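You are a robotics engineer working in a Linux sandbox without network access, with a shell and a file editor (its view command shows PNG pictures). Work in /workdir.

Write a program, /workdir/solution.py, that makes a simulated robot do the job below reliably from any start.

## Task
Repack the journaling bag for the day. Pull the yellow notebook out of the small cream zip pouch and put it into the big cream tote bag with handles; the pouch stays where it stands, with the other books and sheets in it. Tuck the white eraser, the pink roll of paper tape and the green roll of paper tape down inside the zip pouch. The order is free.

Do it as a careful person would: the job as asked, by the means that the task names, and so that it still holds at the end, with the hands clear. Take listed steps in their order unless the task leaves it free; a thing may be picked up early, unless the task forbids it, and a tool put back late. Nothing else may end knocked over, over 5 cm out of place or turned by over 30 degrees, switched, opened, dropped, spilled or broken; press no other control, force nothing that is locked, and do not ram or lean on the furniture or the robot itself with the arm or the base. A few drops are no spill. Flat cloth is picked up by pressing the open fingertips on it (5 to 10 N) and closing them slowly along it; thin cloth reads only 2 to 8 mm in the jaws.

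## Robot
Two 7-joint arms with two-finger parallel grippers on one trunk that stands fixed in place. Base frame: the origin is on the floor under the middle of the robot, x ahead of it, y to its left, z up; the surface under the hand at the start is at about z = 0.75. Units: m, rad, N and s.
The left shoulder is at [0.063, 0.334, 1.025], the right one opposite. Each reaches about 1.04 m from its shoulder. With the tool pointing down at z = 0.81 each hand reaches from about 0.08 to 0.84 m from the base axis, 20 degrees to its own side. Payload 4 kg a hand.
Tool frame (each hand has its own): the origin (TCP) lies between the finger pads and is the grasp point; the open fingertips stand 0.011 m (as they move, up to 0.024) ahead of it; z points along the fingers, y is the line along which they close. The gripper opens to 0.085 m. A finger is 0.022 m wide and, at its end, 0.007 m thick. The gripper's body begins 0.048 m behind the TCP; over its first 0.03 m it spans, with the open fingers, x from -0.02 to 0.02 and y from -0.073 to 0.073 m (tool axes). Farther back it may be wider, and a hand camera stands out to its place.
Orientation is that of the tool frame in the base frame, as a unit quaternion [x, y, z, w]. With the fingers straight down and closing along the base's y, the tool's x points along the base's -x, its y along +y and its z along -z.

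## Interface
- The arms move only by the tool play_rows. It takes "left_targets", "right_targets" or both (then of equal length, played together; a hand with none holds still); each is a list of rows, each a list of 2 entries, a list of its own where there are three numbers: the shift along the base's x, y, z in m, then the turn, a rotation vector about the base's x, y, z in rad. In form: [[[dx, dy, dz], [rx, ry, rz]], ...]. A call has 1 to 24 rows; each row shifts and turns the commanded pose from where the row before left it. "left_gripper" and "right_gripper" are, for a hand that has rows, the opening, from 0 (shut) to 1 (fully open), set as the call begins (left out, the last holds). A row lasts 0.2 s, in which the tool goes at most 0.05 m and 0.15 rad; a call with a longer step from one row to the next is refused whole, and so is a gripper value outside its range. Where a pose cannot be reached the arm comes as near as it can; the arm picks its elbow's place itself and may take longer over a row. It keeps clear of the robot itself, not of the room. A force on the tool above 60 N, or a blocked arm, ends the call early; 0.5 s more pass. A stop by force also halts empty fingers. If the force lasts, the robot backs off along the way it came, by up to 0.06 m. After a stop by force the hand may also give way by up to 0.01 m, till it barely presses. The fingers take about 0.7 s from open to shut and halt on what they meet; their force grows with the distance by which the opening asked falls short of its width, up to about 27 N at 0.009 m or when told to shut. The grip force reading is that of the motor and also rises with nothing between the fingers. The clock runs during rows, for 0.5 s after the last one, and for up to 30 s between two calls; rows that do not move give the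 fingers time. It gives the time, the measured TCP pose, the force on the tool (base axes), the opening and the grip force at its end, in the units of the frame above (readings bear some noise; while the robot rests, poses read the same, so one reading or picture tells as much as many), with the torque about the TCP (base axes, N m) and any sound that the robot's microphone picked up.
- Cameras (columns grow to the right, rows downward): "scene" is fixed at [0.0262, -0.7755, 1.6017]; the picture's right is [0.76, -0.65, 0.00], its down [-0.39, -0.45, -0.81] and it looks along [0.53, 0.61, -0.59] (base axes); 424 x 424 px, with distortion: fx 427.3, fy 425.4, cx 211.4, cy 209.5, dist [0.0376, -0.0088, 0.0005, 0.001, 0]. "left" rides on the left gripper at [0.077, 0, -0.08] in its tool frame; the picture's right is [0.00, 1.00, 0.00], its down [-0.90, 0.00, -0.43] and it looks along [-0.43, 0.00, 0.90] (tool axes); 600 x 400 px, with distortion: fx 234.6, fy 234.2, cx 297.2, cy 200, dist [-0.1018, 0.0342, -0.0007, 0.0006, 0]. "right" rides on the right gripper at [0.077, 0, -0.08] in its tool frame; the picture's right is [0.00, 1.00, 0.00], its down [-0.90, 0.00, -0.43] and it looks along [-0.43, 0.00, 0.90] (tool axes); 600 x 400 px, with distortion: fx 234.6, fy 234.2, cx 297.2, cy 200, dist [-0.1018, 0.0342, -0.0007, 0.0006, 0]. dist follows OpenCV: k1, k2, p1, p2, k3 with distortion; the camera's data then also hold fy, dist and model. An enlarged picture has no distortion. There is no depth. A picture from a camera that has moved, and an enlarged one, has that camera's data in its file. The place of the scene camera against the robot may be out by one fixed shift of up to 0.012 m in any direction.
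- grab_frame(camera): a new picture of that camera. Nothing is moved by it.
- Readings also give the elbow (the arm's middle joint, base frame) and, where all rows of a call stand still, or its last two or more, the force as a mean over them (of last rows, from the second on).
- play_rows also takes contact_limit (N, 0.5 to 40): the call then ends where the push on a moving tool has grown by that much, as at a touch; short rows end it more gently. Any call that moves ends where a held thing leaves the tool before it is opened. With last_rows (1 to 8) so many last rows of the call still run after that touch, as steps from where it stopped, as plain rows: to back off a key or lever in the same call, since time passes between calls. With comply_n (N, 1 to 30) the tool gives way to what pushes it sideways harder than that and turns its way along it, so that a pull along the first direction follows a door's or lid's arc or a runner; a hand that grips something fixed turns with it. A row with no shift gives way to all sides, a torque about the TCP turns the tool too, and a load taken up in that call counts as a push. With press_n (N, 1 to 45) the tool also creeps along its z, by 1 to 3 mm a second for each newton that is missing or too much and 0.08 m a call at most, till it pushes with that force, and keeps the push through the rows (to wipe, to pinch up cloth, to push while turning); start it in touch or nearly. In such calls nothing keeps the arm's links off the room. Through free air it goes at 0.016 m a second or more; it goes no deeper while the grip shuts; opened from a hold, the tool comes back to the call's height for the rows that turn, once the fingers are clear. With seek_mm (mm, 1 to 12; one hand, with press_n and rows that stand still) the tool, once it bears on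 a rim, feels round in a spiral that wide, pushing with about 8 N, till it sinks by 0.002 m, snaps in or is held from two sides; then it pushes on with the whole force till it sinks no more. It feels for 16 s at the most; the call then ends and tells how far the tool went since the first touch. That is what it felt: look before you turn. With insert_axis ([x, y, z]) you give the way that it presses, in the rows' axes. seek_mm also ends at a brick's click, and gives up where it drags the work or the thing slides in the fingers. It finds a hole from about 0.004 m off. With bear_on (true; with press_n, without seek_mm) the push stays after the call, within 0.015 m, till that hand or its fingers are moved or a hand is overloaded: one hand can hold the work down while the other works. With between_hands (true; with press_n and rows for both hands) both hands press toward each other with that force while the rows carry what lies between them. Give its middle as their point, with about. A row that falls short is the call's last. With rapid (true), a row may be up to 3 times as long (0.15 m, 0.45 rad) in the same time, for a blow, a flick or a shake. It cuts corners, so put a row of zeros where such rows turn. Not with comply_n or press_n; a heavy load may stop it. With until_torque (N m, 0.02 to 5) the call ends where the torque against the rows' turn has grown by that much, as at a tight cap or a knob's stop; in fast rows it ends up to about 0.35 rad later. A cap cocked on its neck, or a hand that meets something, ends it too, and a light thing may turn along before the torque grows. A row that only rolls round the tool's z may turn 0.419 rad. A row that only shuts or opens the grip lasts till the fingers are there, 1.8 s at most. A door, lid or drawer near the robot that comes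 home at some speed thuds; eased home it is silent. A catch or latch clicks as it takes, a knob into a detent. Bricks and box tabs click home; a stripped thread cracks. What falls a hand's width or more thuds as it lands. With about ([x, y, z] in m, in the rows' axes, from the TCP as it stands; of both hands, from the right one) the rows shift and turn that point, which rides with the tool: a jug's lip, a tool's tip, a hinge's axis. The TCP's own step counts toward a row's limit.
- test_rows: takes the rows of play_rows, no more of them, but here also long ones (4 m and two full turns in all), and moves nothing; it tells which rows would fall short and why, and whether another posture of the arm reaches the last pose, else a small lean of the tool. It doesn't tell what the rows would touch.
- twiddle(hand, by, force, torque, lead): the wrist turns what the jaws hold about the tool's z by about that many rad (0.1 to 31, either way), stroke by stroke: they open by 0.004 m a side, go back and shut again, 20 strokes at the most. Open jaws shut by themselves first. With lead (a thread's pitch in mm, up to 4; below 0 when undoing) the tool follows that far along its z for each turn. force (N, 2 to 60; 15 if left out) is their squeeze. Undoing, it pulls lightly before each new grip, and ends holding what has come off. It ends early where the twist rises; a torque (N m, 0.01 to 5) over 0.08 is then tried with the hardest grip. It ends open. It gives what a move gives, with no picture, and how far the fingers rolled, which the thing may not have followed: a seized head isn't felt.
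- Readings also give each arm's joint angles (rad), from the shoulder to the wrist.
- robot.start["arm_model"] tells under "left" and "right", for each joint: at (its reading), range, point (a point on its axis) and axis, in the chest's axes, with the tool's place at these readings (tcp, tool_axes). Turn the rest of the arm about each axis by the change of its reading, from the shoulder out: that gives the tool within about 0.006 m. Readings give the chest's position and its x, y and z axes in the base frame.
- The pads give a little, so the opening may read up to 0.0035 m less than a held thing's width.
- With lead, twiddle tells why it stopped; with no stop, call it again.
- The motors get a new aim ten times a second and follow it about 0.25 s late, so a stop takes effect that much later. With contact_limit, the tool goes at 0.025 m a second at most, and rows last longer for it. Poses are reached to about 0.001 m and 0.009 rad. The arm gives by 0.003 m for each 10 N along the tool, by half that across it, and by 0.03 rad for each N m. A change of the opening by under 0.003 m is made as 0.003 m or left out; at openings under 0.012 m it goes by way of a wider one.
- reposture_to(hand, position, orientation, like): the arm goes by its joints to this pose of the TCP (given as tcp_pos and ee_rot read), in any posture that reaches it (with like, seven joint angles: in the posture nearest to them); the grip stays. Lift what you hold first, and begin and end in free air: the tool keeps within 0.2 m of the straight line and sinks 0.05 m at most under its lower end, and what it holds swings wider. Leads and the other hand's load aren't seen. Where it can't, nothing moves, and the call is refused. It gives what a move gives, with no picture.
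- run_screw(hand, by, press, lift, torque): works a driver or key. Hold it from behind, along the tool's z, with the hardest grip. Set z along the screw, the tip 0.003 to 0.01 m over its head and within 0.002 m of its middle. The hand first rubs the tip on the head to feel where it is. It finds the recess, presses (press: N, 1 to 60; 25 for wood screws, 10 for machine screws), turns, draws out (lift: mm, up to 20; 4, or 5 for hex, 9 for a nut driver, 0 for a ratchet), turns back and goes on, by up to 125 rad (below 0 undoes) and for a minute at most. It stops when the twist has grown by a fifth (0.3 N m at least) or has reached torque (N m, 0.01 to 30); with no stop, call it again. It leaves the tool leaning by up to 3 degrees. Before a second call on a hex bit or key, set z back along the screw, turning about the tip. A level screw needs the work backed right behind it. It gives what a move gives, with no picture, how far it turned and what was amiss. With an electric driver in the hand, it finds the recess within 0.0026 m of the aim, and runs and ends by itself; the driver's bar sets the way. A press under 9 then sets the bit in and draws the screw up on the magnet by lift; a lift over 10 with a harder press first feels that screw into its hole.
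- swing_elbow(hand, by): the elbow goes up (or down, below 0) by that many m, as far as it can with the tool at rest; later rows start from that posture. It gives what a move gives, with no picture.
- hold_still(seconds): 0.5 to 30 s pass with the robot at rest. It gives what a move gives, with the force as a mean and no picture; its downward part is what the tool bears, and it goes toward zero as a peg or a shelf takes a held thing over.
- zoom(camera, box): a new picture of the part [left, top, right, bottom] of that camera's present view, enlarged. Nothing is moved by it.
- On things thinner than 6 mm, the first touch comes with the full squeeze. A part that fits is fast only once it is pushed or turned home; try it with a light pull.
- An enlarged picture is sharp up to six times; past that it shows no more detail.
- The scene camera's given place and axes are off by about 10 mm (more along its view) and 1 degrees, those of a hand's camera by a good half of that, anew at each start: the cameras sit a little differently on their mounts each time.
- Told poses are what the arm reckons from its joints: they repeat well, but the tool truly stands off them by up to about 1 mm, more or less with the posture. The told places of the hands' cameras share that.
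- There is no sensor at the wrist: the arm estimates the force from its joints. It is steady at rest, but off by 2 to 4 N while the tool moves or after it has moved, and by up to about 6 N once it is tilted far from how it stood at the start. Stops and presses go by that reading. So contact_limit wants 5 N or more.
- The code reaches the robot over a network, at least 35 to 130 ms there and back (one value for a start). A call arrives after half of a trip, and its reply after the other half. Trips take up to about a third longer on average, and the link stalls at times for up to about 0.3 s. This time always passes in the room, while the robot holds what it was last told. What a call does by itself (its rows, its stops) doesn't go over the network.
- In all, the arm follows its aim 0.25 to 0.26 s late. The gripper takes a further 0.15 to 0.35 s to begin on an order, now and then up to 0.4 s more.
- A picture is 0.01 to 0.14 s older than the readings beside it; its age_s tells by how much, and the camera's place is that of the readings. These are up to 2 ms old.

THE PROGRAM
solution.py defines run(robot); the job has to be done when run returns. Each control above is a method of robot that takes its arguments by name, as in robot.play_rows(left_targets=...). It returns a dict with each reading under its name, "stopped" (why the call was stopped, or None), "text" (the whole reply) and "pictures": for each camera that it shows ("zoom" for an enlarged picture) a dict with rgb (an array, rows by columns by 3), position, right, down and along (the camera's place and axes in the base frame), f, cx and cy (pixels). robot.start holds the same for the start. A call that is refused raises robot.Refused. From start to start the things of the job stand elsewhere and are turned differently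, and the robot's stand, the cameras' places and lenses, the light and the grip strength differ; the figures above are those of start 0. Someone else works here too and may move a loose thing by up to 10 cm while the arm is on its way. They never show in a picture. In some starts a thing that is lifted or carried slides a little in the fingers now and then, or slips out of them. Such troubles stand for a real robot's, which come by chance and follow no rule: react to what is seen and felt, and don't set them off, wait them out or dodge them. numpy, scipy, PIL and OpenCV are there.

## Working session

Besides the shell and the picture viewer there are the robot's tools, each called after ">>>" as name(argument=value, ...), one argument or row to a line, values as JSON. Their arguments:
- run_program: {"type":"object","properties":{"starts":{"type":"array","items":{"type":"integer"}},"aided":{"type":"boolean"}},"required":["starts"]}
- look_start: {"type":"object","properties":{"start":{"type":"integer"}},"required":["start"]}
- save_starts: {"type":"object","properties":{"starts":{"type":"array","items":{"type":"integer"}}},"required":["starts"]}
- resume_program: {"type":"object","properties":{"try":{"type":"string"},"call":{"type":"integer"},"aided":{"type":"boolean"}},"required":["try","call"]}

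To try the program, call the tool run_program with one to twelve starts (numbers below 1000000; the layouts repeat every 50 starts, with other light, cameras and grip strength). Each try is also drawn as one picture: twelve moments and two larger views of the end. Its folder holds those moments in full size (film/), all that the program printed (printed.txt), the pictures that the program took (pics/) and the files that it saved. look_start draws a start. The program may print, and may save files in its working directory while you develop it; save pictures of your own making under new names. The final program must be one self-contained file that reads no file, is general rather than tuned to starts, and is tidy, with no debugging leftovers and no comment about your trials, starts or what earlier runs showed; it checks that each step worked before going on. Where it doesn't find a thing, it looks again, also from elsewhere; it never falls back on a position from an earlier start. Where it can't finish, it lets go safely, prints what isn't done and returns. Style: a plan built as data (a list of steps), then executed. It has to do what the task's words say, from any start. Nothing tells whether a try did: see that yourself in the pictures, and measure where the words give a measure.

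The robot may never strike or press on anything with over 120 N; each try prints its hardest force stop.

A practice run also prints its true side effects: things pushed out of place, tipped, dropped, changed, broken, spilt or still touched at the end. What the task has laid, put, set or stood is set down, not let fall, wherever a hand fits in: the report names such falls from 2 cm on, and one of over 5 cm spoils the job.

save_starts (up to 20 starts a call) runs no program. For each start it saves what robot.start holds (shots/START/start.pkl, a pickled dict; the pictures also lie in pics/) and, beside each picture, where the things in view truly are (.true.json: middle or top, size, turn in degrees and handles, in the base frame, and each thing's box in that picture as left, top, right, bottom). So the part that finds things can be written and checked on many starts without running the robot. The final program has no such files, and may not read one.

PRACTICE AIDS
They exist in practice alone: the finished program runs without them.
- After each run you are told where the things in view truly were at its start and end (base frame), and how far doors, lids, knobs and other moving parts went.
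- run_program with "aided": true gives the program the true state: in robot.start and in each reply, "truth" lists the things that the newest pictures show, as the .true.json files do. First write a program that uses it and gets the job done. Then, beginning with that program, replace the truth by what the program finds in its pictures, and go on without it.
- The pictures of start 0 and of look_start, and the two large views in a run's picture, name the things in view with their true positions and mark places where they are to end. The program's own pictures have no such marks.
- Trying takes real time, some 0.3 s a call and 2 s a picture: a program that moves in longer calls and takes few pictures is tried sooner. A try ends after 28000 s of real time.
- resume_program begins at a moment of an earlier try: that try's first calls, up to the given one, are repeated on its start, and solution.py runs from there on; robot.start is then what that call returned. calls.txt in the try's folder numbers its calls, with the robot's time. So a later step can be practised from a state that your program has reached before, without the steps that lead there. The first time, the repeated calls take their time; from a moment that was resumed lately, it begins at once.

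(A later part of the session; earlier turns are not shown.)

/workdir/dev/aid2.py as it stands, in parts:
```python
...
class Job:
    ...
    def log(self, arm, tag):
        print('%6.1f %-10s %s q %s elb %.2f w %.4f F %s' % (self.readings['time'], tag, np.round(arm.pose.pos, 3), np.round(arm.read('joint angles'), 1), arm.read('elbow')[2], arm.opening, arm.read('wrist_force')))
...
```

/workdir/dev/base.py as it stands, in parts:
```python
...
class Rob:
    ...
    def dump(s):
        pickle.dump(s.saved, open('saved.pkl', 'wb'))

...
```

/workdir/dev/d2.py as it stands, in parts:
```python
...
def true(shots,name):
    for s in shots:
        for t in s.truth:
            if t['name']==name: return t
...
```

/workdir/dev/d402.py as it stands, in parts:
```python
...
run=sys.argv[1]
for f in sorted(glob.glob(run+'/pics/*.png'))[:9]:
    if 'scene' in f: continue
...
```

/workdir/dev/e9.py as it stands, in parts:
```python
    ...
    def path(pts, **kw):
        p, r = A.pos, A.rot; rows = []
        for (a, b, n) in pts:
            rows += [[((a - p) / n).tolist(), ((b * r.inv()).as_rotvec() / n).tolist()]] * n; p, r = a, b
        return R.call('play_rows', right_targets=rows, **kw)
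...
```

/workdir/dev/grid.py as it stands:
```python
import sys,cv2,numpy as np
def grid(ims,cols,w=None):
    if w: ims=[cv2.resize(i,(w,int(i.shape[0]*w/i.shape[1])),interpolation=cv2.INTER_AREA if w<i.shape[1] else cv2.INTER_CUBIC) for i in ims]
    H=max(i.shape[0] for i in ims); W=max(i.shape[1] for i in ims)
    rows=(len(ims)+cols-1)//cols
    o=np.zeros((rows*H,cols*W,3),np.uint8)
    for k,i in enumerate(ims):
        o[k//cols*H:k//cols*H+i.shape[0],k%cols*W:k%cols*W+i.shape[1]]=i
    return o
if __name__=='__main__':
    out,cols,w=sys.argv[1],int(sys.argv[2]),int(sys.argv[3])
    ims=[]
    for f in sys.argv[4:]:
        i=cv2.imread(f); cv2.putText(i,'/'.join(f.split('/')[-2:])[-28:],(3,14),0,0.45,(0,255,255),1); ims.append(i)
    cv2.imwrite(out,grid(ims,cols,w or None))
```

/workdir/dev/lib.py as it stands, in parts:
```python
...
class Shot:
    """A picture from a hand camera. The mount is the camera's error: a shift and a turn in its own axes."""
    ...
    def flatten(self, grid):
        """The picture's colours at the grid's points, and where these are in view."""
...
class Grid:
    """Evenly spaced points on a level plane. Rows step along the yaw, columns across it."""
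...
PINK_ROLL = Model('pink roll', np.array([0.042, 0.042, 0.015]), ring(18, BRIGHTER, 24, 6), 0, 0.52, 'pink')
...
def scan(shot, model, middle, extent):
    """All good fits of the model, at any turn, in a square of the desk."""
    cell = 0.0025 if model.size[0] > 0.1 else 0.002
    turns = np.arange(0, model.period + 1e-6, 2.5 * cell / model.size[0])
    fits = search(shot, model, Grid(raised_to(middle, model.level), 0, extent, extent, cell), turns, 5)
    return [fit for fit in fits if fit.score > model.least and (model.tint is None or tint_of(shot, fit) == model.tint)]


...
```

```bash
cd /workdir/runs/071_start409; cut -c1-260 printed.txt | head -40; cd pics;  python /workdir/dev/grid.py /workdir/v/a.png 6 300 ../../070_start409/pics/*zoom.png $(ls *zoom.png | tail -8)
```

```text
start          [ 0.6761 -0.3543  0.8795] 0.022 [-0.1, 1.2, 1.6] 0.1  | yello 90 [0.751, 0.865] [-5.3  1.7 71.3] | white 90 [0.751, 0.855] [ -5.9 -14.4  76.3] | grey  91 [0.751, 0.854] [-10.9  16.5  76.8]
a grip         [ 0.6756 -0.3541  0.8798] 0.0132 [0.1, 1.1, -0.8] 18.9  | yello 90 [0.751, 0.865] [-4.7  2.  71.7] | white 90 [0.751, 0.855] [ -5.2 -14.1  76.7] | grey  91 [0.751, 0.854] [-10.3  16.8  77.1]
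a up           [ 0.6761 -0.3542  0.8919] 0.0132 [-0.1, 0.7, -2.5] 18.8  | yello 90 [0.763, 0.877] [-4.2  1.8 71.8] | white 89 [0.751, 0.855] [ -7.7 -13.   88.6] | grey  91 [0.751, 0.854] [-11.8  16.8  89.1]
a back         [ 0.6763 -0.3536  0.8823] 0.022 [-0.4, -0.7, -0.8] 0.1  | yello 90 [0.751, 0.865] [-5.7  1.8 74.1] | white 89 [0.751, 0.855] [ -6.3 -14.3  79. ] | grey  91 [0.751, 0.854] [-11.3  16.6  79.7]
b down         [ 0.6758 -0.3547  0.8793] 0.016 [0.0, -0.9, 0.1] 0.1  | yello 90 [0.751, 0.865] [-4.6  1.4 71.2] | white 90 [0.751, 0.855] [ -5.  -13.7  76.2] | grey  91 [0.751, 0.854] [-10.2  16.2  76.7]
b grip         [ 0.6757 -0.3544  0.8798] 0.0132 [0.0, 0.0, -0.9] 19.3  | yello 90 [0.751, 0.865] [-4.5  1.7 71.7] | white 89 [0.751, 0.855] [ -4.9 -13.4  76.7] | grey  91 [0.751, 0.854] [-10.1  16.5  77.2]
b up           [ 0.676  -0.3543  0.8914] 0.0136 [0.4, -0.3, -3.2] 19.0  | yello 93 [0.761, 0.878] [-3.9  4.5 72.3] | white 89 [0.751, 0.855] [ -6.6 -12.4  88.2] | grey  92 [0.751, 0.854] [-11.5  19.5  87.7]
b back         [ 0.6765 -0.3543  0.8819] 0.0224 [0.3, 0.0, -1.2] 0.0  | yello 93 [0.751, 0.865] [-5.4  4.6 73.7] | white 90 [0.751, 0.855] [ -6.2 -13.5  78.7] | grey  93 [0.751, 0.854] [-11.   18.4  78.2]
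c down         [ 0.6762 -0.3542  0.8798] 0.0156 [-0.3, 0.4, -1.0] 0.1  | yello 93 [0.751, 0.865] [-4.8  4.6 71.7] | white 90 [0.751, 0.855] [ -5.6 -13.5  76.6] | grey  93 [0.751, 0.854] [-10.4  18.4  76.2]
c grip         [ 0.6759 -0.3542  0.8804] 0.0136 [0.5, 1.5, -1.2] 17.6  | yello 93 [0.751, 0.865] [-4.9  4.8 72.2] | white 90 [0.751, 0.855] [ -5.8 -13.3  77.2] | grey  93 [0.751, 0.855] [-10.6  18.6  76.7]
c up           [ 0.6757 -0.3541  0.8922] 0.0136 [-0.3, 1.1, -2.6] 17.8  | yello 93 [0.762, 0.877] [-4.9  3.7 72.1] | white 89 [0.751, 0.855] [ -6.5 -12.4  89. ] | grey  93 [0.751, 0.854] [-11.4  19.5  88.5]
c back         [ 0.6762 -0.3536  0.8825] 0.0216 [-1.7, 1.1, -2.0] 0.2  | yello 93 [0.751, 0.865] [-5.2  5.6 74.3] | white 90 [0.751, 0.855] [ -6.1 -12.5  79.3] | grey  93 [0.751, 0.855] [-10.7  19.4  78.8]
d grip         [ 0.6758 -0.355   0.8807] 0.0136 [-1.0, 1.2, -1.5] 22.9  | yello 93 [0.751, 0.865] [-4.8  4.1 72.5] | white 90 [0.751, 0.855] [ -5.6 -14.   77.6] | grey  93 [0.751, 0.854] [-10.4  18.9  77. ]
d up           [ 0.6762 -0.3546  0.8932] 0.0136 [0.1, 1.5, -3.3] 23.2  | yello 93 [0.763, 0.878] [-5.1  4.7 72. ] | white 89 [0.751, 0.855] [ -6.9 -12.3  90. ] | grey  93 [0.751, 0.854] [-11.9  19.6  89.4]
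d back         [ 0.6753 -0.3543  0.8822] 0.0228 [-0.2, -0.7, -0.7] 0.0  | yello 93 [0.751, 0.865] [-4.2  4.7 74.1] | white 90 [0.751, 0.855] [ -5.1 -13.4  79.1] | grey  93 [0.751, 0.854] [-9.6 19.6 78.6]
```

View /workdir/v/a.png

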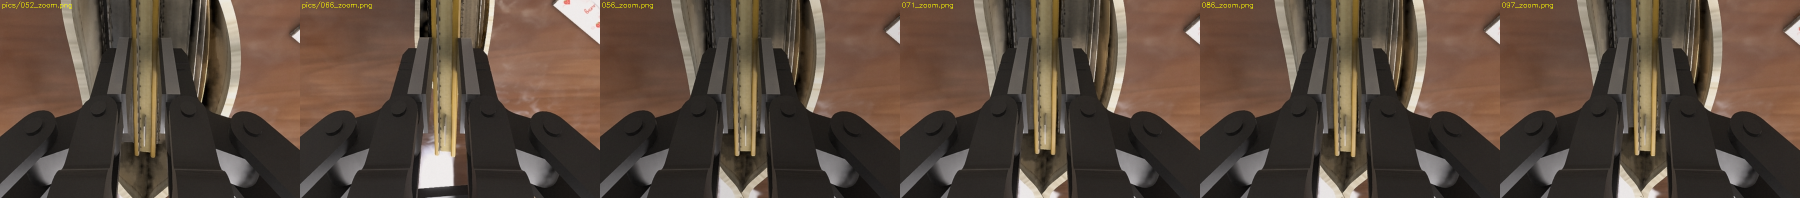

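```bash
cd /workdir/dev; nproc; cat > t40.py <<'EOF'
import sys, json, glob, numpy as np, pickle, re
from PIL import Image
from multiprocessing import Pool
import cv2; cv2.setNumThreads(1)
from lib import *
def load(path):
    j=json.load(open(path.replace('.png','.json')))
    j['rgb']=np.array(Image.open(path).convert('RGB'))
    return j
def one(a):
    start, files = a
    out=[]
    for f in files:
        s=Shot(load(f),np.zeros(6))
        for fit in scan(s,replace(PINK_ROLL,tint=None),s.place+[0.1,0,0],1.2):
            grid = Grid(fit.top, 0, 0.044, 0.044, 0.001)
            radii = np.linalg.norm(grid.points - fit.top, axis=-1)
            col=np.median(s.flatten(grid)[0][abs(radii - 0.0185) < 0.0015], axis=0)
            wood=np.median(s.rgb[:250].reshape(-1,3),axis=0)
            out.append((start,f,fit.top,float(fit.score),col,wood))
    return out
jobs={}
for d in sorted(glob.glob('/workdir/runs/0*_start*')):
    st=int(d.split('start')[1])
    fs=[f for f in sorted(glob.glob(d+'/pics/*.png')) if 'scene' not in f and 'zoom' not in f][:8]
    if len(fs)==8 and fs[0].endswith('000_left.png') and int(d.split('/')[-1][:3])>=29: jobs[st]=fs
print(len(jobs))
with Pool(4) as p: res=sum(p.map(one,list(jobs.items())),[])
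pickle.dump(res,open('tints.pkl','wb'))
EOF
time python t40.py
```

```text
2
62
real	2m9.857s
user	2m56.918s
sys	1m17.183s
```

```bash
cd /workdir/dev; cat > t41.py <<'EOF'
import pickle, json, numpy as np, collections, cv2, glob
res=pickle.load(open('tints.pkl','rb'))
def rolls(st):
    out=[]
    for f in glob.glob(f'/workdir/shots/{st%50}/pics/*.true.json'):
        for t in json.load(open(f))['things']:
            if t['name']=='washi tape roll' and not any(np.linalg.norm(np.subtract(t['centre'],o))<0.01 for o in out): out.append(np.array(t['centre']))
    return out
by=collections.defaultdict(list)
for r in res: by[r[0]].append(r)
img=np.full((800,1600,3),255,np.uint8)
others=[]
for st,rs in by.items():
    R=rolls(st)
    groups=[[r for r in rs if np.linalg.norm((r[2]-p)[:2])<0.03] for p in R]
    tint=lambda r:-np.diff(np.log(r[4]+8))
    groups.sort(key=lambda g:-np.mean([tint(r)[0] for r in g]) if g else 0)
    rest=[r for r in rs if all(np.linalg.norm((r[2]-p)[:2])>=0.03 for p in R)]
    others+=[(st,r[2][:2].round(2).tolist(),round(r[3],2),r[4].round().tolist()) for r in rest]
    if len(R)!=2: print('rolls',st,len(R))
    for g,c in zip(groups+[rest],[(200,0,255),(0,160,0),(0,140,200)] if len(R)==2 else [(0,0,0)]*4):
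        for r in g:
            t=tint(r)
            cv2.circle(img,(int(400+t[0]*900),int(600-t[1]*900)),3 if r[4].max()<250 else 5,c,-1 if r[4].max()<250 else 1)
            w=-np.diff(np.log(r[5]+8)); u=t-0.5*(w-[0.33,0.2])
            cv2.circle(img,(int(1200+u[0]*900),int(600-u[1]*900)),3,c,-1 if r[4].max()<250 else 1)
for x0 in (400,1200):
  for k in range(-4,5): cv2.line(img,(x0+k*90,0),(x0+k*90,800),(200,200,200) if k else (0,0,0),1)
for k in range(-2,7): cv2.line(img,(0,600-k*90),(1600,600-k*90),(200,200,200) if k else (0,0,0),1)
cv2.imwrite('/workdir/v/a.png',img)
cl=collections.Counter((round(o[1][0]/0.04)*0.04,round(o[1][1]/0.04)*0.04) for o in others)
print(len(others),[(np.round(k,2).tolist(),v) for k,v in cl.most_common(30)])
print([o for o in others if o[1][0]<1.05][:60])
print(collections.Counter((r[0],r[1].split('_')[-1][:-4]) for r in res if r[4].max()>=250))
EOF
python t41.py
```

```text
70 [([1.16, -0.24], 15), ([1.16, -0.36], 10), ([1.16, -0.48], 8), ([1.16, -0.28], 8), ([1.16, -0.4], 5), ([1.16, -0.32], 5), ([1.16, 0.04], 4), ([1.16, -0.56], 4), ([1.16, -0.68], 3), ([1.24, -0.24], 2), ([1.16, -0.64], 2), ([1.2, -0.2], 1), ([1.2, -0.36], 1), ([1.16, -0.44], 1), ([0.68, -0.12], 1)]
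[(409, [0.67, -0.13], 0.86, [195.0, 162.0, 155.0])]
Counter({(402, 'left'): 7, (251, 'left'): 3, (323, 'right'): 2, (329, 'left'): 2, (202, 'right'): 1, (251, 'right'): 1, (280, 'right'): 1, (281, 'left'): 1, (281, 'right'): 1, (305, 'left'): 1, (332, 'left'): 1, (336, 'right'): 1, (348, 'left'): 1, (403, 'left'): 1, (430, 'left'): 1})
```

View /workdir/v/a.png

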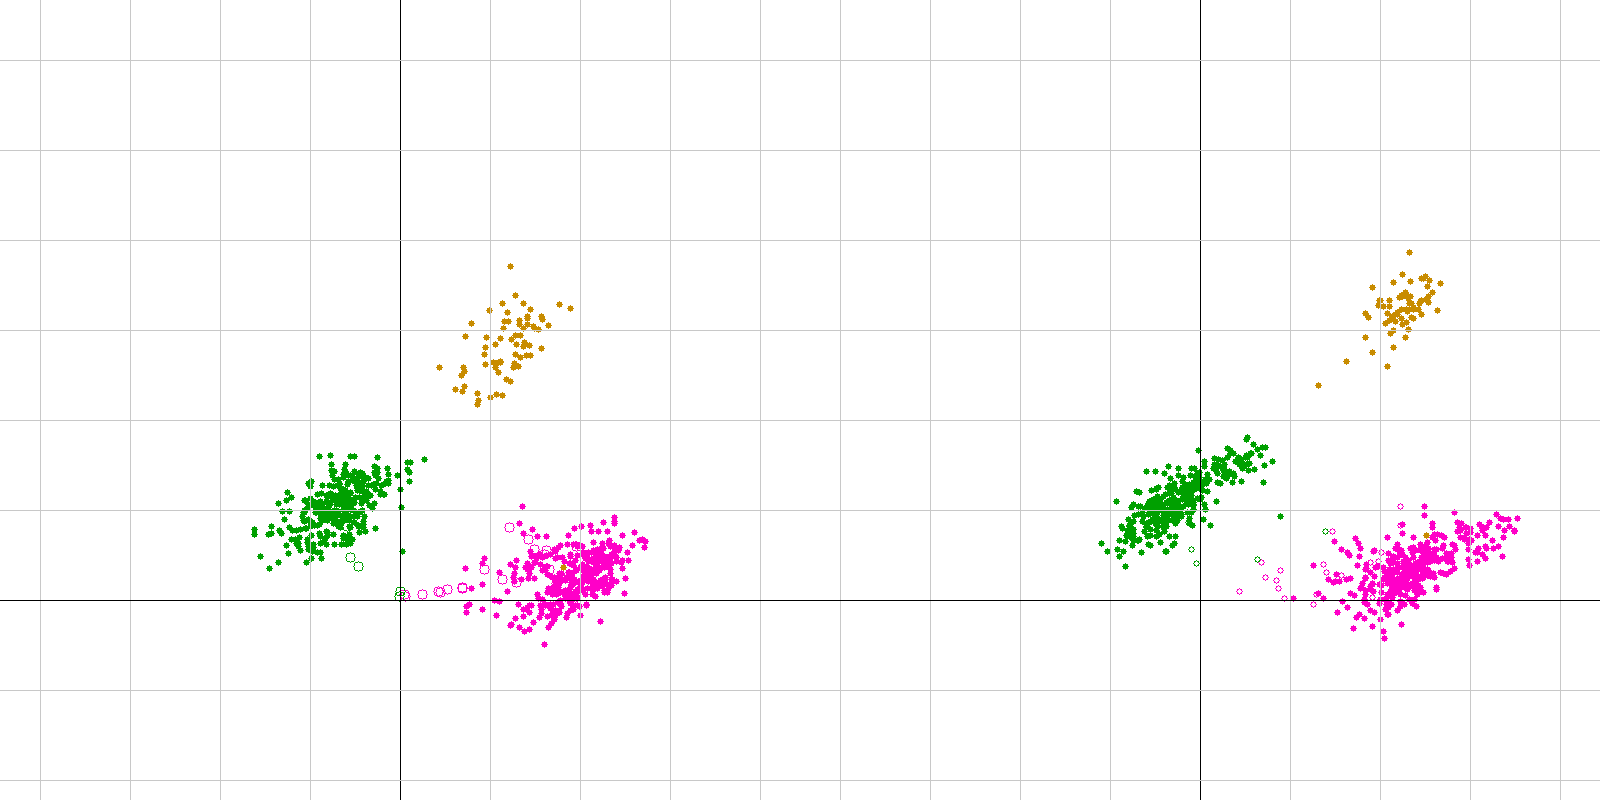

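```bash
cd /workdir/dev; wc -l head.py arm.py cam.py find.py job.py; cat head.py arm.py cam.py
```

```text
  143 head.py
  153 arm.py
  119 cam.py
  199 find.py
  780 job.py
 1394 total
"""Repack the journaling bag: yellow notebook into the tote, eraser and tape rolls into the zip pouch."""
from collections.abc import Callable
from contextlib import suppress
from dataclasses import dataclass, replace
from functools import cache
from itertools import combinations, product

import cv2
import numpy as np
from scipy import ndimage
from scipy.optimize import least_squares
from scipy.spatial.transform import Rotation

rad = np.radians
UP = np.array([0.0, 0.0, 1.0])
DESK = 0.75
BOOK_TOPS = DESK + 0.1045

FINGERS_DOWN = Rotation.from_quat([1, 0, 0, 0])
CAMERA = np.array([0.077, 0.0, -0.08])
CAMERA_TILT = rad(25.5)
FULL_OPENING, HALF_OPEN = 0.085, 0.04
TIP_AHEAD, OPEN_TIP_AHEAD = 0.024, 0.011
TIP_HALF_WIDTH = 0.011
WRIST = np.array([0.0, 0.0, -0.309])
NEAREST_WRIST, FARTHEST_WRIST = 0.28, 0.725
# Spheres that cover a hand: x, y, z in the tool frame, and radius.
HAND = np.array([[0, 0.035, 0.005, 0.018], [0, -0.035, 0.005, 0.018], [0, 0.048, -0.05, 0.025], [0, -0.048, -0.05, 0.025],
                 [0, 0, -0.1, 0.045], [0, 0, -0.16, 0.045], [0, 0, -0.23, 0.05], [0, 0, -0.31, 0.06],
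                 [0.077, 0, -0.085, 0.03], [0.06, 0, -0.17, 0.045]])


class Trouble(Exception):
    """A step did not work out."""


class Lost(Trouble):
    """A thing is not to be found, so that trying again is of no use."""


# ---------------------------------------------------------------- geometry

def wrap(angle, period=2 * np.pi):
    return (angle + period / 2) % period - period / 2


def toward(angle):
    return np.array([np.cos(angle), np.sin(angle), 0.0])


def bearing(vector):
    return np.arctan2(vector[1], vector[0])


def raised_to(place, z):
    return np.array([place[0], place[1], z])


@dataclass(eq=False)
class Pose:
    """A tool pose. The camera is on the side of the heading, and a positive pitch leans the fingers that way."""
    pos: np.ndarray
    heading: float = 0.0
    pitch: float = 0.0
    roll: float = 0.0

    @classmethod
    def of(cls, pos, rot):
        heading, nod, roll = (rot * FINGERS_DOWN.inv()).as_euler('ZYX')
        return cls(np.array(pos, float), heading, -nod, roll)

    @classmethod
    def putting(cls, tool_point, place, *angles):
        """The pose with these angles that brings a point of the tool frame to a place."""
        return cls(place - cls(np.zeros(3), *angles).point(tool_point), *angles)

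    @property
    def rot(self):
        return Rotation.from_euler('ZYX', [self.heading, -self.pitch, self.roll]) * FINGERS_DOWN

    def point(self, tool_point):
        return self.pos + self.rot.apply(tool_point)

    def local(self, place):
        return self.rot.inv().apply(place - self.pos)

    def moved(self, shift):
        return replace(self, pos=self.pos + shift)

    def is_near(self, other, shift=0.006, turn=0.04):
        return np.linalg.norm(self.pos - other.pos) < shift and (self.rot * other.rot.inv()).magnitude() < turn

    def at_height(self, z):
        return replace(self, pos=raised_to(self.pos, z))


@dataclass(eq=False)
class Thing:
    """An upright box: the middle of its top, the direction of its length, its size, and how well a picture fitted it."""
    top: np.ndarray
    yaw: float
    size: np.ndarray
    score: float = 0.0

    @property
    def floor(self):
        return self.top[2] - self.size[2]

    @property
    def is_raised(self):
        return self.floor > DESK + 0.01

    @property
    def is_on_edge(self):
        return self.size[2] > self.size[1]

    @property
    def is_round(self):
        return self.size[0] == self.size[1]

    @property
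    def along(self):
        return toward(self.yaw)

    @property
    def across(self):
        return toward(self.yaw + np.pi / 2)

    def shift_from(self, other):
        """How far the ends of this thing are from where the other's are."""
        turn = 0 if self.is_round else abs(wrap(self.yaw - other.yaw, np.pi))
        return np.linalg.norm(self.top - other.top) + turn * self.size[0] / 2 + abs(self.size - other.size).sum()

    def distance(self, points):
        d = points - self.top
        outside = np.stack([abs(d @ self.along) - self.size[0] / 2, abs(d @ self.across) - self.size[1] / 2, d[..., 2]])
        return np.linalg.norm(np.maximum(outside, 0), axis=0)


def clearance(pose, things, spheres=HAND):
    centres = pose.point(spheres[:, :3])
    return min(((thing.distance(centres) - spheres[:, 3]).min() for thing in things), default=1.0)

# ---------------------------------------------------------------- arms


class Arm:
    """One arm: its readings, and moves along lists of poses."""

    def __init__(self, robot, hand, readings):
        self.robot, self.hand, self.readings = robot, hand, readings
        self.side = 1 if hand == 'left' else -1
        self.shoulder = np.add(robot.start['chest position'], [0.06, 0.333 * self.side, 0.0])
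        self.mount = np.zeros(6)
        self.asked = FULL_OPENING
        self.rest = Pose(np.array([0.35, 0.48 * self.side, 1.2]), 0.4 * self.side, rad(15))

    def call(self, control, **arguments):
        reply = getattr(self.robot, control)(**arguments)
        self.readings.update(reply)
        return reply

    def read(self, name):
        return self.readings[f'{self.hand}_{name}']

    @property
    def pose(self):
        return Pose.of(self.read('tcp_pos'), Rotation.from_quat(self.read('ee_rot')))

    @property
    def opening(self):
        return self.read('grip_width')

    def stretch(self, pose):
        return np.linalg.norm(pose.point(WRIST) - self.shoulder)

    def twist(self, pose):
        """The heading against the arm's own direction; the wrist cannot turn through half a circle from it."""
        return wrap(pose.heading - bearing(pose.pos - self.shoulder))

    def is_easy(self, pose):
        return NEAREST_WRIST + 0.001 < self.stretch(pose) < FARTHEST_WRIST and abs(self.twist(pose)) < 2.7

    def eased(self, pose, pivot=(0, 0, 0)):
        """The pose, pushed out if it is too near the shoulder, or leaned about a point of the tool if it is too far."""
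        if self.stretch(pose) < NEAREST_WRIST:
            return pose.moved((pose.point(WRIST) - self.shoulder) * (NEAREST_WRIST / self.stretch(pose) - 1))
        place = pose.point(pivot)
        axis = np.cross(pose.point(WRIST) - place, self.shoulder - place)
        nudge = Rotation.from_rotvec(axis / np.linalg.norm(axis) * rad(1))
        for _ in range(60):
            if self.stretch(pose) <= FARTHEST_WRIST:
                break
            rot = nudge * pose.rot
            pose = Pose.of(place - rot.apply(pivot), rot)
        return pose

    def view(self, place, rise, aside=0.0):
        """A pose from which the camera looks down on a place, as nearly from above (or from aside) as the arm reaches."""
        heading = bearing(place - self.shoulder)
        for lean in np.linspace(0, 1, 21):
            spot = place + UP * rise - toward(heading) * 0.2 * lean ** 3 + toward(heading + np.pi / 2) * self.side * aside
            pose = Pose.putting(CAMERA, spot, heading, CAMERA_TILT + rad(40) * min(1, 1.4 * lean))
            if self.stretch(pose) < FARTHEST_WRIST - 0.02:
                break
        return self.eased(pose)

    def between(self, poses, step, turn):
        """Poses about a step or a turn apart that lead from the first pose through the others."""
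        out = [poses[0]]
        for a, b in zip(poses, poses[1:]):
            swing = wrap(bearing(b.pos - self.shoulder) - bearing(a.pos - self.shoulder))
            turns = np.array([self.twist(b) - self.twist(a) + swing, b.pitch - a.pitch, b.roll - a.roll])
            if abs(wrap(turns[0])) < 0.3:
                turns[0] = wrap(turns[0])
            angle = np.hypot(abs(turns[0]) + abs(turns[2]), turns[1])
            count = int(max(np.linalg.norm(b.pos - a.pos) / step, angle / turn)) + 1
            for share in np.arange(1, count) / count:
                angles = np.add([a.heading, a.pitch, a.roll], share * turns)
                out.append(self.eased(Pose(a.pos + share * (b.pos - a.pos), *angles)))
            out.append(b)
        return out

    def rows(self, poses, step, turn):
        rows = []
        path = self.between([self.pose, *poses], step, turn)
        for a, b in zip(path, path[1:]):
            shift, rotation = b.pos - a.pos, (b.rot * a.rot.inv()).as_rotvec()
            parts = int(max(np.linalg.norm(shift) / step, np.linalg.norm(rotation) / turn) / 1.14) + 1
            rows += [[(shift / parts).tolist(), (rotation / parts).tolist()]] * parts
        return rows

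    def can_follow(self, poses):
        try:
            reply = self.robot.test_rows(**{f'{self.hand}_targets': self.rows(poses, 0.5, 0.7)})
        except self.robot.Refused:
            return False
        return 'fall short' not in reply['text']

    def follow(self, poses, step=0.04, turn=0.13, opening=None, **options):
        """Goes through the poses. Returns why the move was stopped, or None."""
        rows = self.rows(poses, step, turn)
        if opening is not None:
            self.asked = opening
            options[f'{self.hand}_gripper'] = opening / FULL_OPENING
        for first in range(0, len(rows), 24):
            reply = self.call('play_rows', **{f'{self.hand}_targets': rows[first:first + 24]}, **options)
            if reply['stopped'] or 'out of reach' in reply['text']:
                return reply['stopped']
        return None

    def go(self, poses, **options):
        """Goes through the poses in free air and makes sure that it got to the last."""
        for way in (poses, poses[-1:]):
            stopped = self.follow(way, **options)
            if stopped:
                raise Trouble(f'the {self.hand} arm was stopped: {stopped}')
            if self.pose.is_near(poses[-1]):
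                return
            if not self.pose.is_near(poses[-1], 0.025, 0.15):
                break
        raise Trouble(f'the {self.hand} arm fell short')

    def settle(self, goal):
        for _ in range(2):
            if not self.pose.is_near(goal, 0.0006, 0.006):
                self.go([goal])

    def lower(self, goal, beyond=0.0, slack=0.003, step=0.003, limit=5):
        """Feels its way down to a pose, or a little beyond. Returns how far above the pose it came to rest."""
        for _ in range(2):
            self.follow([goal.moved(-UP * beyond)], step=step, contact_limit=limit)
            height = self.pose.pos[2] - goal.pos[2]
            if height < slack:
                break
        return height

    def unwind(self, goal):
        """Goes to a high pose by way of the joints, so that the arm is in its usual posture there."""
        usual = [-self.side * bearing(goal.pos - self.shoulder), 0.3, 0, 1.2, 0, 1.6, -self.side * self.twist(goal)]
        try:
            self.call('reposture_to', hand=self.hand, position=goal.pos.tolist(),
                      orientation=goal.rot.as_quat().tolist(), like=usual)
        except self.robot.Refused:
            self.follow([goal])

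    def grip(self, opening):
        self.asked = min(opening, FULL_OPENING)
        still = [[[0, 0, 0], [0, 0, 0]]] * 4
        self.call('play_rows', **{f'{self.hand}_targets': still, f'{self.hand}_gripper': self.asked / FULL_OPENING})

    def look(self):
        self.call('hold_still', seconds=0.5)
        return Shot(self.call('grab_frame', camera=self.hand)['pictures'][self.hand], self.mount)


# ---------------------------------------------------------------- cameras

class Shot:
    """A picture from a hand camera. The mount is the camera's error: a shift and a turn in its own axes."""

    def __init__(self, picture, mount):
        self.rgb = picture['rgb']
        self.told_place = np.array(picture['position'], float)
        self.told_axes = np.column_stack([picture['right'], picture['down'], picture['along']])
        self.focal = np.array([picture['f'], picture.get('fy') or picture['f']])
        self.middle = np.array([picture['cx'], picture['cy']])
        self.lens = np.zeros(5) if picture.get('dist') is None else np.array(picture['dist'])
        self.mount = mount

    def frame(self, mount=None):
        mount = self.mount if mount is None else mount
        return self.told_place + self.told_axes @ mount[:3], self.told_axes @ Rotation.from_rotvec(mount[3:]).as_matrix()

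    @property
    def place(self):
        return self.frame()[0]

    def project(self, points):
        place, axes = self.frame()
        seen = (points - place) @ axes
        depth = np.maximum(seen[..., 2], 1e-3)
        x, y = seen[..., 0] / depth, seen[..., 1] / depth
        k1, k2, p1, p2, k3 = self.lens
        r = np.minimum(x * x + y * y, 4.0)
        scale = 1 + r * (k1 + r * (k2 + r * k3))
        bent = np.stack([x * scale + 2 * p1 * x * y + p2 * (r + 2 * x * x),
                         y * scale + p1 * (r + 2 * y * y) + 2 * p2 * x * y], -1)
        return bent * self.focal + self.middle

    def flatten(self, grid):
        """The picture's colours at the grid's points, and where these are in view."""
        pixels = self.project(grid.points).astype(np.float32)
        height, width = self.rgb.shape[:2]
        seen = (pixels > 1).all(-1) & (pixels < [width - 2, height - 2]).all(-1)
        spacing = np.linalg.norm(np.diff(pixels, axis=0), axis=-1)[seen[1:]]
        blur = 0.4 * np.median(spacing) if spacing.size else 0
        image = self.rgb.astype(np.float32)
        if blur > 0.5:
            image = cv2.GaussianBlur(image, (0, 0), blur)
        return cv2.remap(image, pixels[..., 0], pixels[..., 1], cv2.INTER_LINEAR, borderMode=cv2.BORDER_REPLICATE), seen


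class Grid:
    """Evenly spaced points on a level plane. Rows step along the yaw, columns across it."""

    def __init__(self, middle, yaw, length, width, cell):
        self.middle, self.yaw, self.cell = np.array(middle, float), yaw, cell
        self.half = np.round(np.array([length, width]) / 2 / cell).astype(int)
        self.points = self.place(np.stack(np.mgrid[:2 * self.half[0] + 1, :2 * self.half[1] + 1], -1))

    def place(self, index):
        offset = (np.asarray(index) - self.half) * self.cell
        return self.middle + offset[..., :1] * toward(self.yaw) + offset[..., 1:] * toward(self.yaw + np.pi / 2)


def blurred(image, sigma):
    return cv2.GaussianBlur(image.astype(np.float32), (0, 0), sigma)


def texture(image):
    """The fine pattern of a picture, free of its lighting."""
    level = np.log(image.mean(-1) + 10)
    detail = blurred(level, 0.8) - blurred(level, 4)
    return np.clip(128 + 45 * detail / np.sqrt(blurred(detail ** 2, 6) + 0.012 ** 2), 0, 255).astype(np.uint8)


def common_points(a, b):
    """Desk-level points at which two shots show the same detail, and how well each pair is fixed along x and y."""
    rise = max(a.place[2], b.place[2]) - DESK
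    grid = Grid([*(a.place + b.place)[:2] / 2, DESK], 0, 2.4 * rise, 2.4 * rise, rise / 280)
    (flat_a, seen_a), (flat_b, seen_b) = a.flatten(grid), b.flatten(grid)
    usable = ndimage.binary_erosion(seen_a & seen_b, iterations=10)
    first, second = texture(flat_a), texture(flat_b)
    corners = cv2.goodFeaturesToTrack(first, 1200, 0.02, 9, mask=usable.astype(np.uint8), blockSize=9)
    if corners is None:
        return np.zeros((0, 3)), np.zeros((0, 3)), np.zeros((0, 2, 2))
    there, found, _ = cv2.calcOpticalFlowPyrLK(first, second, corners, None, winSize=(21, 21), maxLevel=2)
    corners, there = corners[:, 0, ::-1], there[:, 0, ::-1]
    window = np.mgrid[-10:11, -10:11][:, None]
    patches = [ndimage.map_coordinates(image - 128.0, at.T[..., None, None] + window, order=1)
               for image, at in ((first, corners), (second, there))]
    alike = (patches[0] * patches[1]).sum((1, 2)) / (np.prod([np.linalg.norm(p, axis=(1, 2)) for p in patches], 0) + 1)
    slopes = [np.stack(np.gradient(p, axis=(1, 2)), -1) for p in patches]
    shared = np.einsum('nrci,nrcj->nij', *slopes)
    strength, ways = np.linalg.eigh(shared + shared.transpose(0, 2, 1))
    weights = np.clip(strength / (strength[:, 1:] + 1), 0, 1)[..., None] * ways.transpose(0, 2, 1)
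    good = (found.ravel() > 0) & (alike > 0.65)
    return grid.place(corners[good]), grid.place(there[good]), weights[good]


def calibrate(shots):
    """Sets the shots' shared mount so that they agree on where the details of the desk are."""
    mount = shots[0].mount
    for tolerances in ((0.004, 0.0015), (0.0008, 0.0004)):
        pairs = []
        for a, b in combinations(shots, 2):
            *points, weights = common_points(a, b)
            pairs.append((weights, [(s, (p - s.place) @ s.frame()[1]) for s, p in zip((a, b), points)]))

        def misfit(guess, tolerance):
            errors = [guess / [0.008, 0.008, 0.008, 0.012, 0.012, 0.012]]
            for weights, sightings in pairs:
                hits = []
                for shot, rays in sightings:
                    place, axes = shot.frame(guess)
                    rays = rays @ axes.T
                    hits.append(place[:2] + rays[:, :2] * (DESK - place[2]) / rays[:, 2:])
                errors.append(np.einsum('nij,nj->ni', weights, hits[0] - hits[1]).ravel() / tolerance)
            return np.concatenate(errors)

        for tolerance in tolerances:
            mount[:] = least_squares(misfit, mount, loss='cauchy', x_scale=1e-3, args=(tolerance,)).x
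```

```bash
cd /workdir/dev; cat find.py
```

```text
# ---------------------------------------------------------------- finding things

BRIGHTER = (1.0, 1.0, 1.0)
REDDER = (8.0, -8.0, 0.0)
LESS_RED = (-8.0, 8.0, 0.0)
YELLOWER = (3.0, 3.0, -6.0)
WHITER = (0.0, 0.0, 3.0)
# Tape colours, as the logarithms of red over green and of green over blue.
TINTS = {'pink': (0.2, 0.02), 'green': (-0.11, 0.08), 'yellow': (0.1, 0.28)}


def edges(corners, colour, count):
    """Probes along a line of corners (mm). To the left of the line the colour is stronger than to its right."""
    corners = np.array(corners, float) / 1000
    run = np.r_[0, np.cumsum(np.linalg.norm(np.diff(corners, axis=0), axis=1))]
    marks = np.linspace(0, run[-1], count + 1)
    stops = np.column_stack([np.interp(marks, run, column) for column in corners.T])
    return [((a + b) / 2, bearing(b - a) + np.pi / 2, colour) for a, b in zip(stops, stops[1:])]


def stripe(corners, colour, count, width):
    """Probes along both sides of a stripe of that colour and width (mm)."""
    return [(point - width / 2000 * toward(inward)[:2], inward, colour)
            for point, normal, _ in edges(corners, colour, count) for inward in (normal, normal + np.pi)]


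def ring(radius, colour, count, width):
    return stripe([radius * toward(angle)[:2] for angle in np.linspace(0, 2 * np.pi, 8 * count)], colour, count, width)


def rectangle(u0, u1, v0, v1, colour, along, across):
    corners = [(u0, v0), (u1, v0), (u1, v1), (u0, v1), (u0, v0)]
    return [probe for i, count in enumerate([along, across] * 2) for probe in edges(corners[i:i + 2], colour, count)]


@dataclass(eq=False)
class Model:
    """What a thing's top looks like: its edges, the turn after which it looks the same, and the score it must reach."""
    name: str
    size: np.ndarray
    probes: list
    period: float
    least: float
    tint: str = None
    floor: float = DESK

    @property
    def level(self):
        return self.floor + self.size[2]

    def at(self, place, yaw):
        return Thing(raised_to(place, self.level), yaw, self.size)

    def ways_to_lie(self):
        """The models of a loose thing that lies flat on the desk, stands on edge there, or lies on the books."""
        half_length, _, half_thickness = self.size * 500
        narrow = rectangle(-half_length, half_length, -half_thickness, half_thickness, BRIGHTER, 8, 5)
        on_edge = replace(self, size=self.size[[0, 2, 1]], probes=narrow, period=np.pi, least=0.72)
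        return [self, on_edge, replace(self, floor=BOOK_TOPS)]


POUCH_RIM = [(-95, 7.5), (-75, 18.5), (-60, 24), (-40, 27.5), (-5, 30), (35, 33), (55, 30), (65, 26), (87, 3),
             (55, -23.5), (35, -32.5), (15, -36.5), (-5, -37), (-25, -35), (-45, -29.5), (-65, -20.5), (-95, -1)]
PINK_ROLL = Model('pink roll', np.array([0.042, 0.042, 0.015]), ring(18, BRIGHTER, 24, 6), 0, 0.52, 'pink')
GREEN_ROLL = replace(PINK_ROLL, name='green roll', tint='green')
ERASER = Model('eraser', np.array([0.062, 0.022, 0.012]), rectangle(-31, 31, -11, 11, BRIGHTER, 10, 6), np.pi, 0.7)
POUCH = Model('pouch', np.array([0.21, 0.07, 0.125]), stripe(POUCH_RIM, BRIGHTER, 32, 5.5), 2 * np.pi, 0.5)
NOTEBOOK = Model('yellow notebook', np.array([0.156, 0.0132, 0.109]), rectangle(-78, 78, -6.6, 6.6, YELLOWER, 16, 3), np.pi, 0.45)
# Both covers are matched one by one here, so that the notebook in its gap, which looks narrower, does not fit.
NOTEBOOK_ON_BOOKS = replace(NOTEBOOK, floor=BOOK_TOPS, least=0.3,
                            probes=[probe for v in (-5.3, 5.3) for probe in stripe([(-77, v), (77, v)], YELLOWER, 20, 2.8)])
FALLEN_NOTEBOOK = replace(NOTEBOOK, size=NOTEBOOK.size[[0, 2, 1]], least=0.48,
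                          probes=rectangle(-78, 78, -54.5, 54.5, YELLOWER, 12, 8))
MEMO = Model('white memo book', np.array([0.146, 0.0125, BOOK_TOPS - DESK]),
             rectangle(-73, 73, -6.25, 6.25, WHITER, 16, 2), np.pi, 0.55)
# The tote is found by the red planner with a strap that stands in it.
PLANNER = Model('tote', np.array([0.184, 0.036, 0.136]),
                rectangle(-13, 13, -14, 14, REDDER, 0, 6) + stripe([(-90, 0), (90, 0)], REDDER, 8, 36)
                + rectangle(-85, -15, -14, 14, LESS_RED, 4, 0) + rectangle(15, 85, -14, 14, LESS_RED, 4, 0)
                + rectangle(-86, 86, -13, 13, BRIGHTER, 0, 3), np.pi, 0.42)


def search(shot, model, grid, turns, count=1):
    """The places on the grid where the model fits best, with scores of at most 1."""
    flat, seen = shot.flatten(grid)
    slopes = np.gradient(blurred(np.log(flat + 12), 1.0) * 2.8, axis=(0, 1))
    margin = int(max(np.linalg.norm(probe[0]) for probe in model.probes) / grid.cell) + 2
    rows, columns = seen.shape

    @cache
    def response(colour, direction):
        along, across, _ = toward(direction * np.pi / 12)
        contrast = (along * slopes[0] + across * slopes[1]) @ np.float32(colour)
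        return np.pad((np.tanh(contrast) * seen).astype(np.float32), margin)

    best, best_turn = np.full(seen.shape, -np.inf, np.float32), np.zeros(seen.shape)
    for turn in turns:
        total = np.zeros_like(best)
        for point, normal, colour in model.probes:
            offset = point[0] * toward(turn) + point[1] * toward(turn + np.pi / 2)
            row, column = np.round(offset[:2] / grid.cell).astype(int) + margin
            total += response(colour, round((normal + turn) * 12 / np.pi) % 24)[row:row + rows, column:column + columns]
        best_turn[total > best] = turn
        best = np.maximum(best, total)
    peaks = np.argwhere(best == ndimage.maximum_filter(best, int(0.03 / grid.cell)))
    peaks = peaks[np.argsort(-best[tuple(peaks.T)])[:count]]
    return [Thing(grid.place(peak), grid.yaw + best_turn[tuple(peak)], model.size, best[tuple(peak)] / len(model.probes))
            for peak in peaks]


def tint_of(shot, roll):
    grid = Grid(roll.top, 0, 0.044, 0.044, 0.001)
    radii = np.linalg.norm(grid.points - roll.top, axis=-1)
    on_tape = radii < 0.006 if roll.is_on_edge else abs(radii - 0.0185) < 0.0015
    tint = -np.diff(np.log(np.median(shot.flatten(grid)[0][on_tape], axis=0) + 8))
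    return min(TINTS, key=lambda name: np.linalg.norm(tint - TINTS[name]))


def scan(shot, model, middle, extent):
    """All good fits of the model, at any turn, in a square of the desk."""
    cell = 0.0025 if model.size[0] > 0.1 else 0.002
    turns = np.arange(0, model.period + 1e-6, 2.5 * cell / model.size[0])
    fits = search(shot, model, Grid(raised_to(middle, model.level), 0, extent, extent, cell), turns, 5)
    return [fit for fit in fits if fit.score > model.least and (model.tint is None or tint_of(shot, fit) == model.tint)]


def refine(shot, model, thing, cell=0.0008):
    """Fits the model finely where it is expected. Returns None if it does not fit there."""
    grid = Grid(raised_to(thing.top, model.level), thing.yaw, *(model.size[:2] + 0.025), cell)
    turns = np.arange(-10, 11) * cell / model.size[0] if model.period else [0]
    fit, = search(shot, model, grid, turns)
    return fit if fit.score > model.least else None


def apart(thing, others):
    return all(np.linalg.norm(thing.top - other.top) > 0.02 for other in others)


def best_of(things):
    return max(filter(None, things), key=lambda thing: thing.score, default=None)


def locate(shot, models, near, plausible=bool):
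    """The best fit of any of the models in a close view, up to a hand's width from a place. None if there is none."""
    return best_of(refine(shot, model, fit) for model in models
                   for fit in scan(shot, model, near, 0.26 + model.size[0]) if plausible(fit))


def gap_in(shot, pouch):
    """The gap that the notebook has left in the pouch, to the right of the memo book. None if it does not show."""
    grid = Grid(raised_to(pouch.top + pouch.across * 0.015, BOOK_TOPS), pouch.yaw, 0.2, 0.05, 0.0005)
    memo, = search(shot, MEMO, grid, rad(np.arange(-5, 5.1, 0.25)))
    if memo.score < MEMO.least:
        return None
    grid = Grid(memo.top, memo.yaw, 0.11, 0.07, 0.0004)
    blue = np.median(shot.flatten(grid)[0][..., 2], axis=0)
    slope = ndimage.gaussian_filter1d(np.log(blue + 5), 1.5, order=1)
    offsets = (np.arange(len(blue)) - grid.half[1]) * grid.cell
    left = offsets[np.argmax(slope * (abs(offsets + MEMO.size[1] / 2) < 0.002))]
    right = offsets[np.argmin(slope * (abs(offsets - left + 0.015) < 0.0058))]
    middle = memo.top + memo.across * (left + right) / 2 + memo.along * ((pouch.top - memo.top) @ memo.along)
    return Thing(middle, memo.yaw, np.array([MEMO.size[0], left - right, MEMO.size[2]]))


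def desk_edge(shot):
    """How far ahead the desk begins, in a shot from above its front edge: there the colour changes all along a line."""
    grid = Grid([*shot.place[:2], DESK], 0, 0.26, 0.36, 0.001)
    colours = np.log(shot.flatten(grid)[0] + 12)
    change = np.median(ndimage.gaussian_filter1d(np.diff(colours), 3, axis=0, order=1), axis=1)
    return grid.points[np.argmax(np.linalg.norm(change, axis=1)), 0, 0]


class Clutter:
    """Where things lie on the desk: the places that look unlike bare wood in every shot."""

    def __init__(self, shots, loose):
        self.grid = Grid([0.65, 0, DESK + 0.01], 0, 1.1, 2.0, 0.004)
        self.taken = np.ones(self.grid.points.shape[:2], bool)
        for shot in shots:
            flat, seen = shot.flatten(self.grid)
            level = np.log(flat + 8)
            tint = level[..., 0] - level[..., 2]
            contrast = np.sqrt(blurred((level - blurred(level, 2.5)) ** 2, 2).mean(-1))
            self.taken &= ~seen | (abs(tint - np.median(tint[seen])) > 0.3) | (contrast > 0.09)
        for thing in loose:
            self.taken &= thing.distance(self.grid.points) > 0.016

    def share(self, points):
        """The share of these points that have something lying under them."""
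        index = (np.reshape(points, (-1, 3)) - self.grid.middle)[:, :2] / self.grid.cell + self.grid.half
        return ndimage.map_coordinates(self.taken.astype(float), index.T, order=0, cval=1).mean()

    def news(self, earlier):
        """The places where something lies now and nothing did earlier, the largest first."""
        patches, count = ndimage.label(ndimage.binary_opening(self.taken & ~ndimage.binary_dilation(earlier.taken), iterations=2))
        cells = sorted((np.argwhere(patches == number + 1) for number in range(count)), key=len, reverse=True)
        return [self.grid.place(patch.mean(0)) for patch in cells]
```

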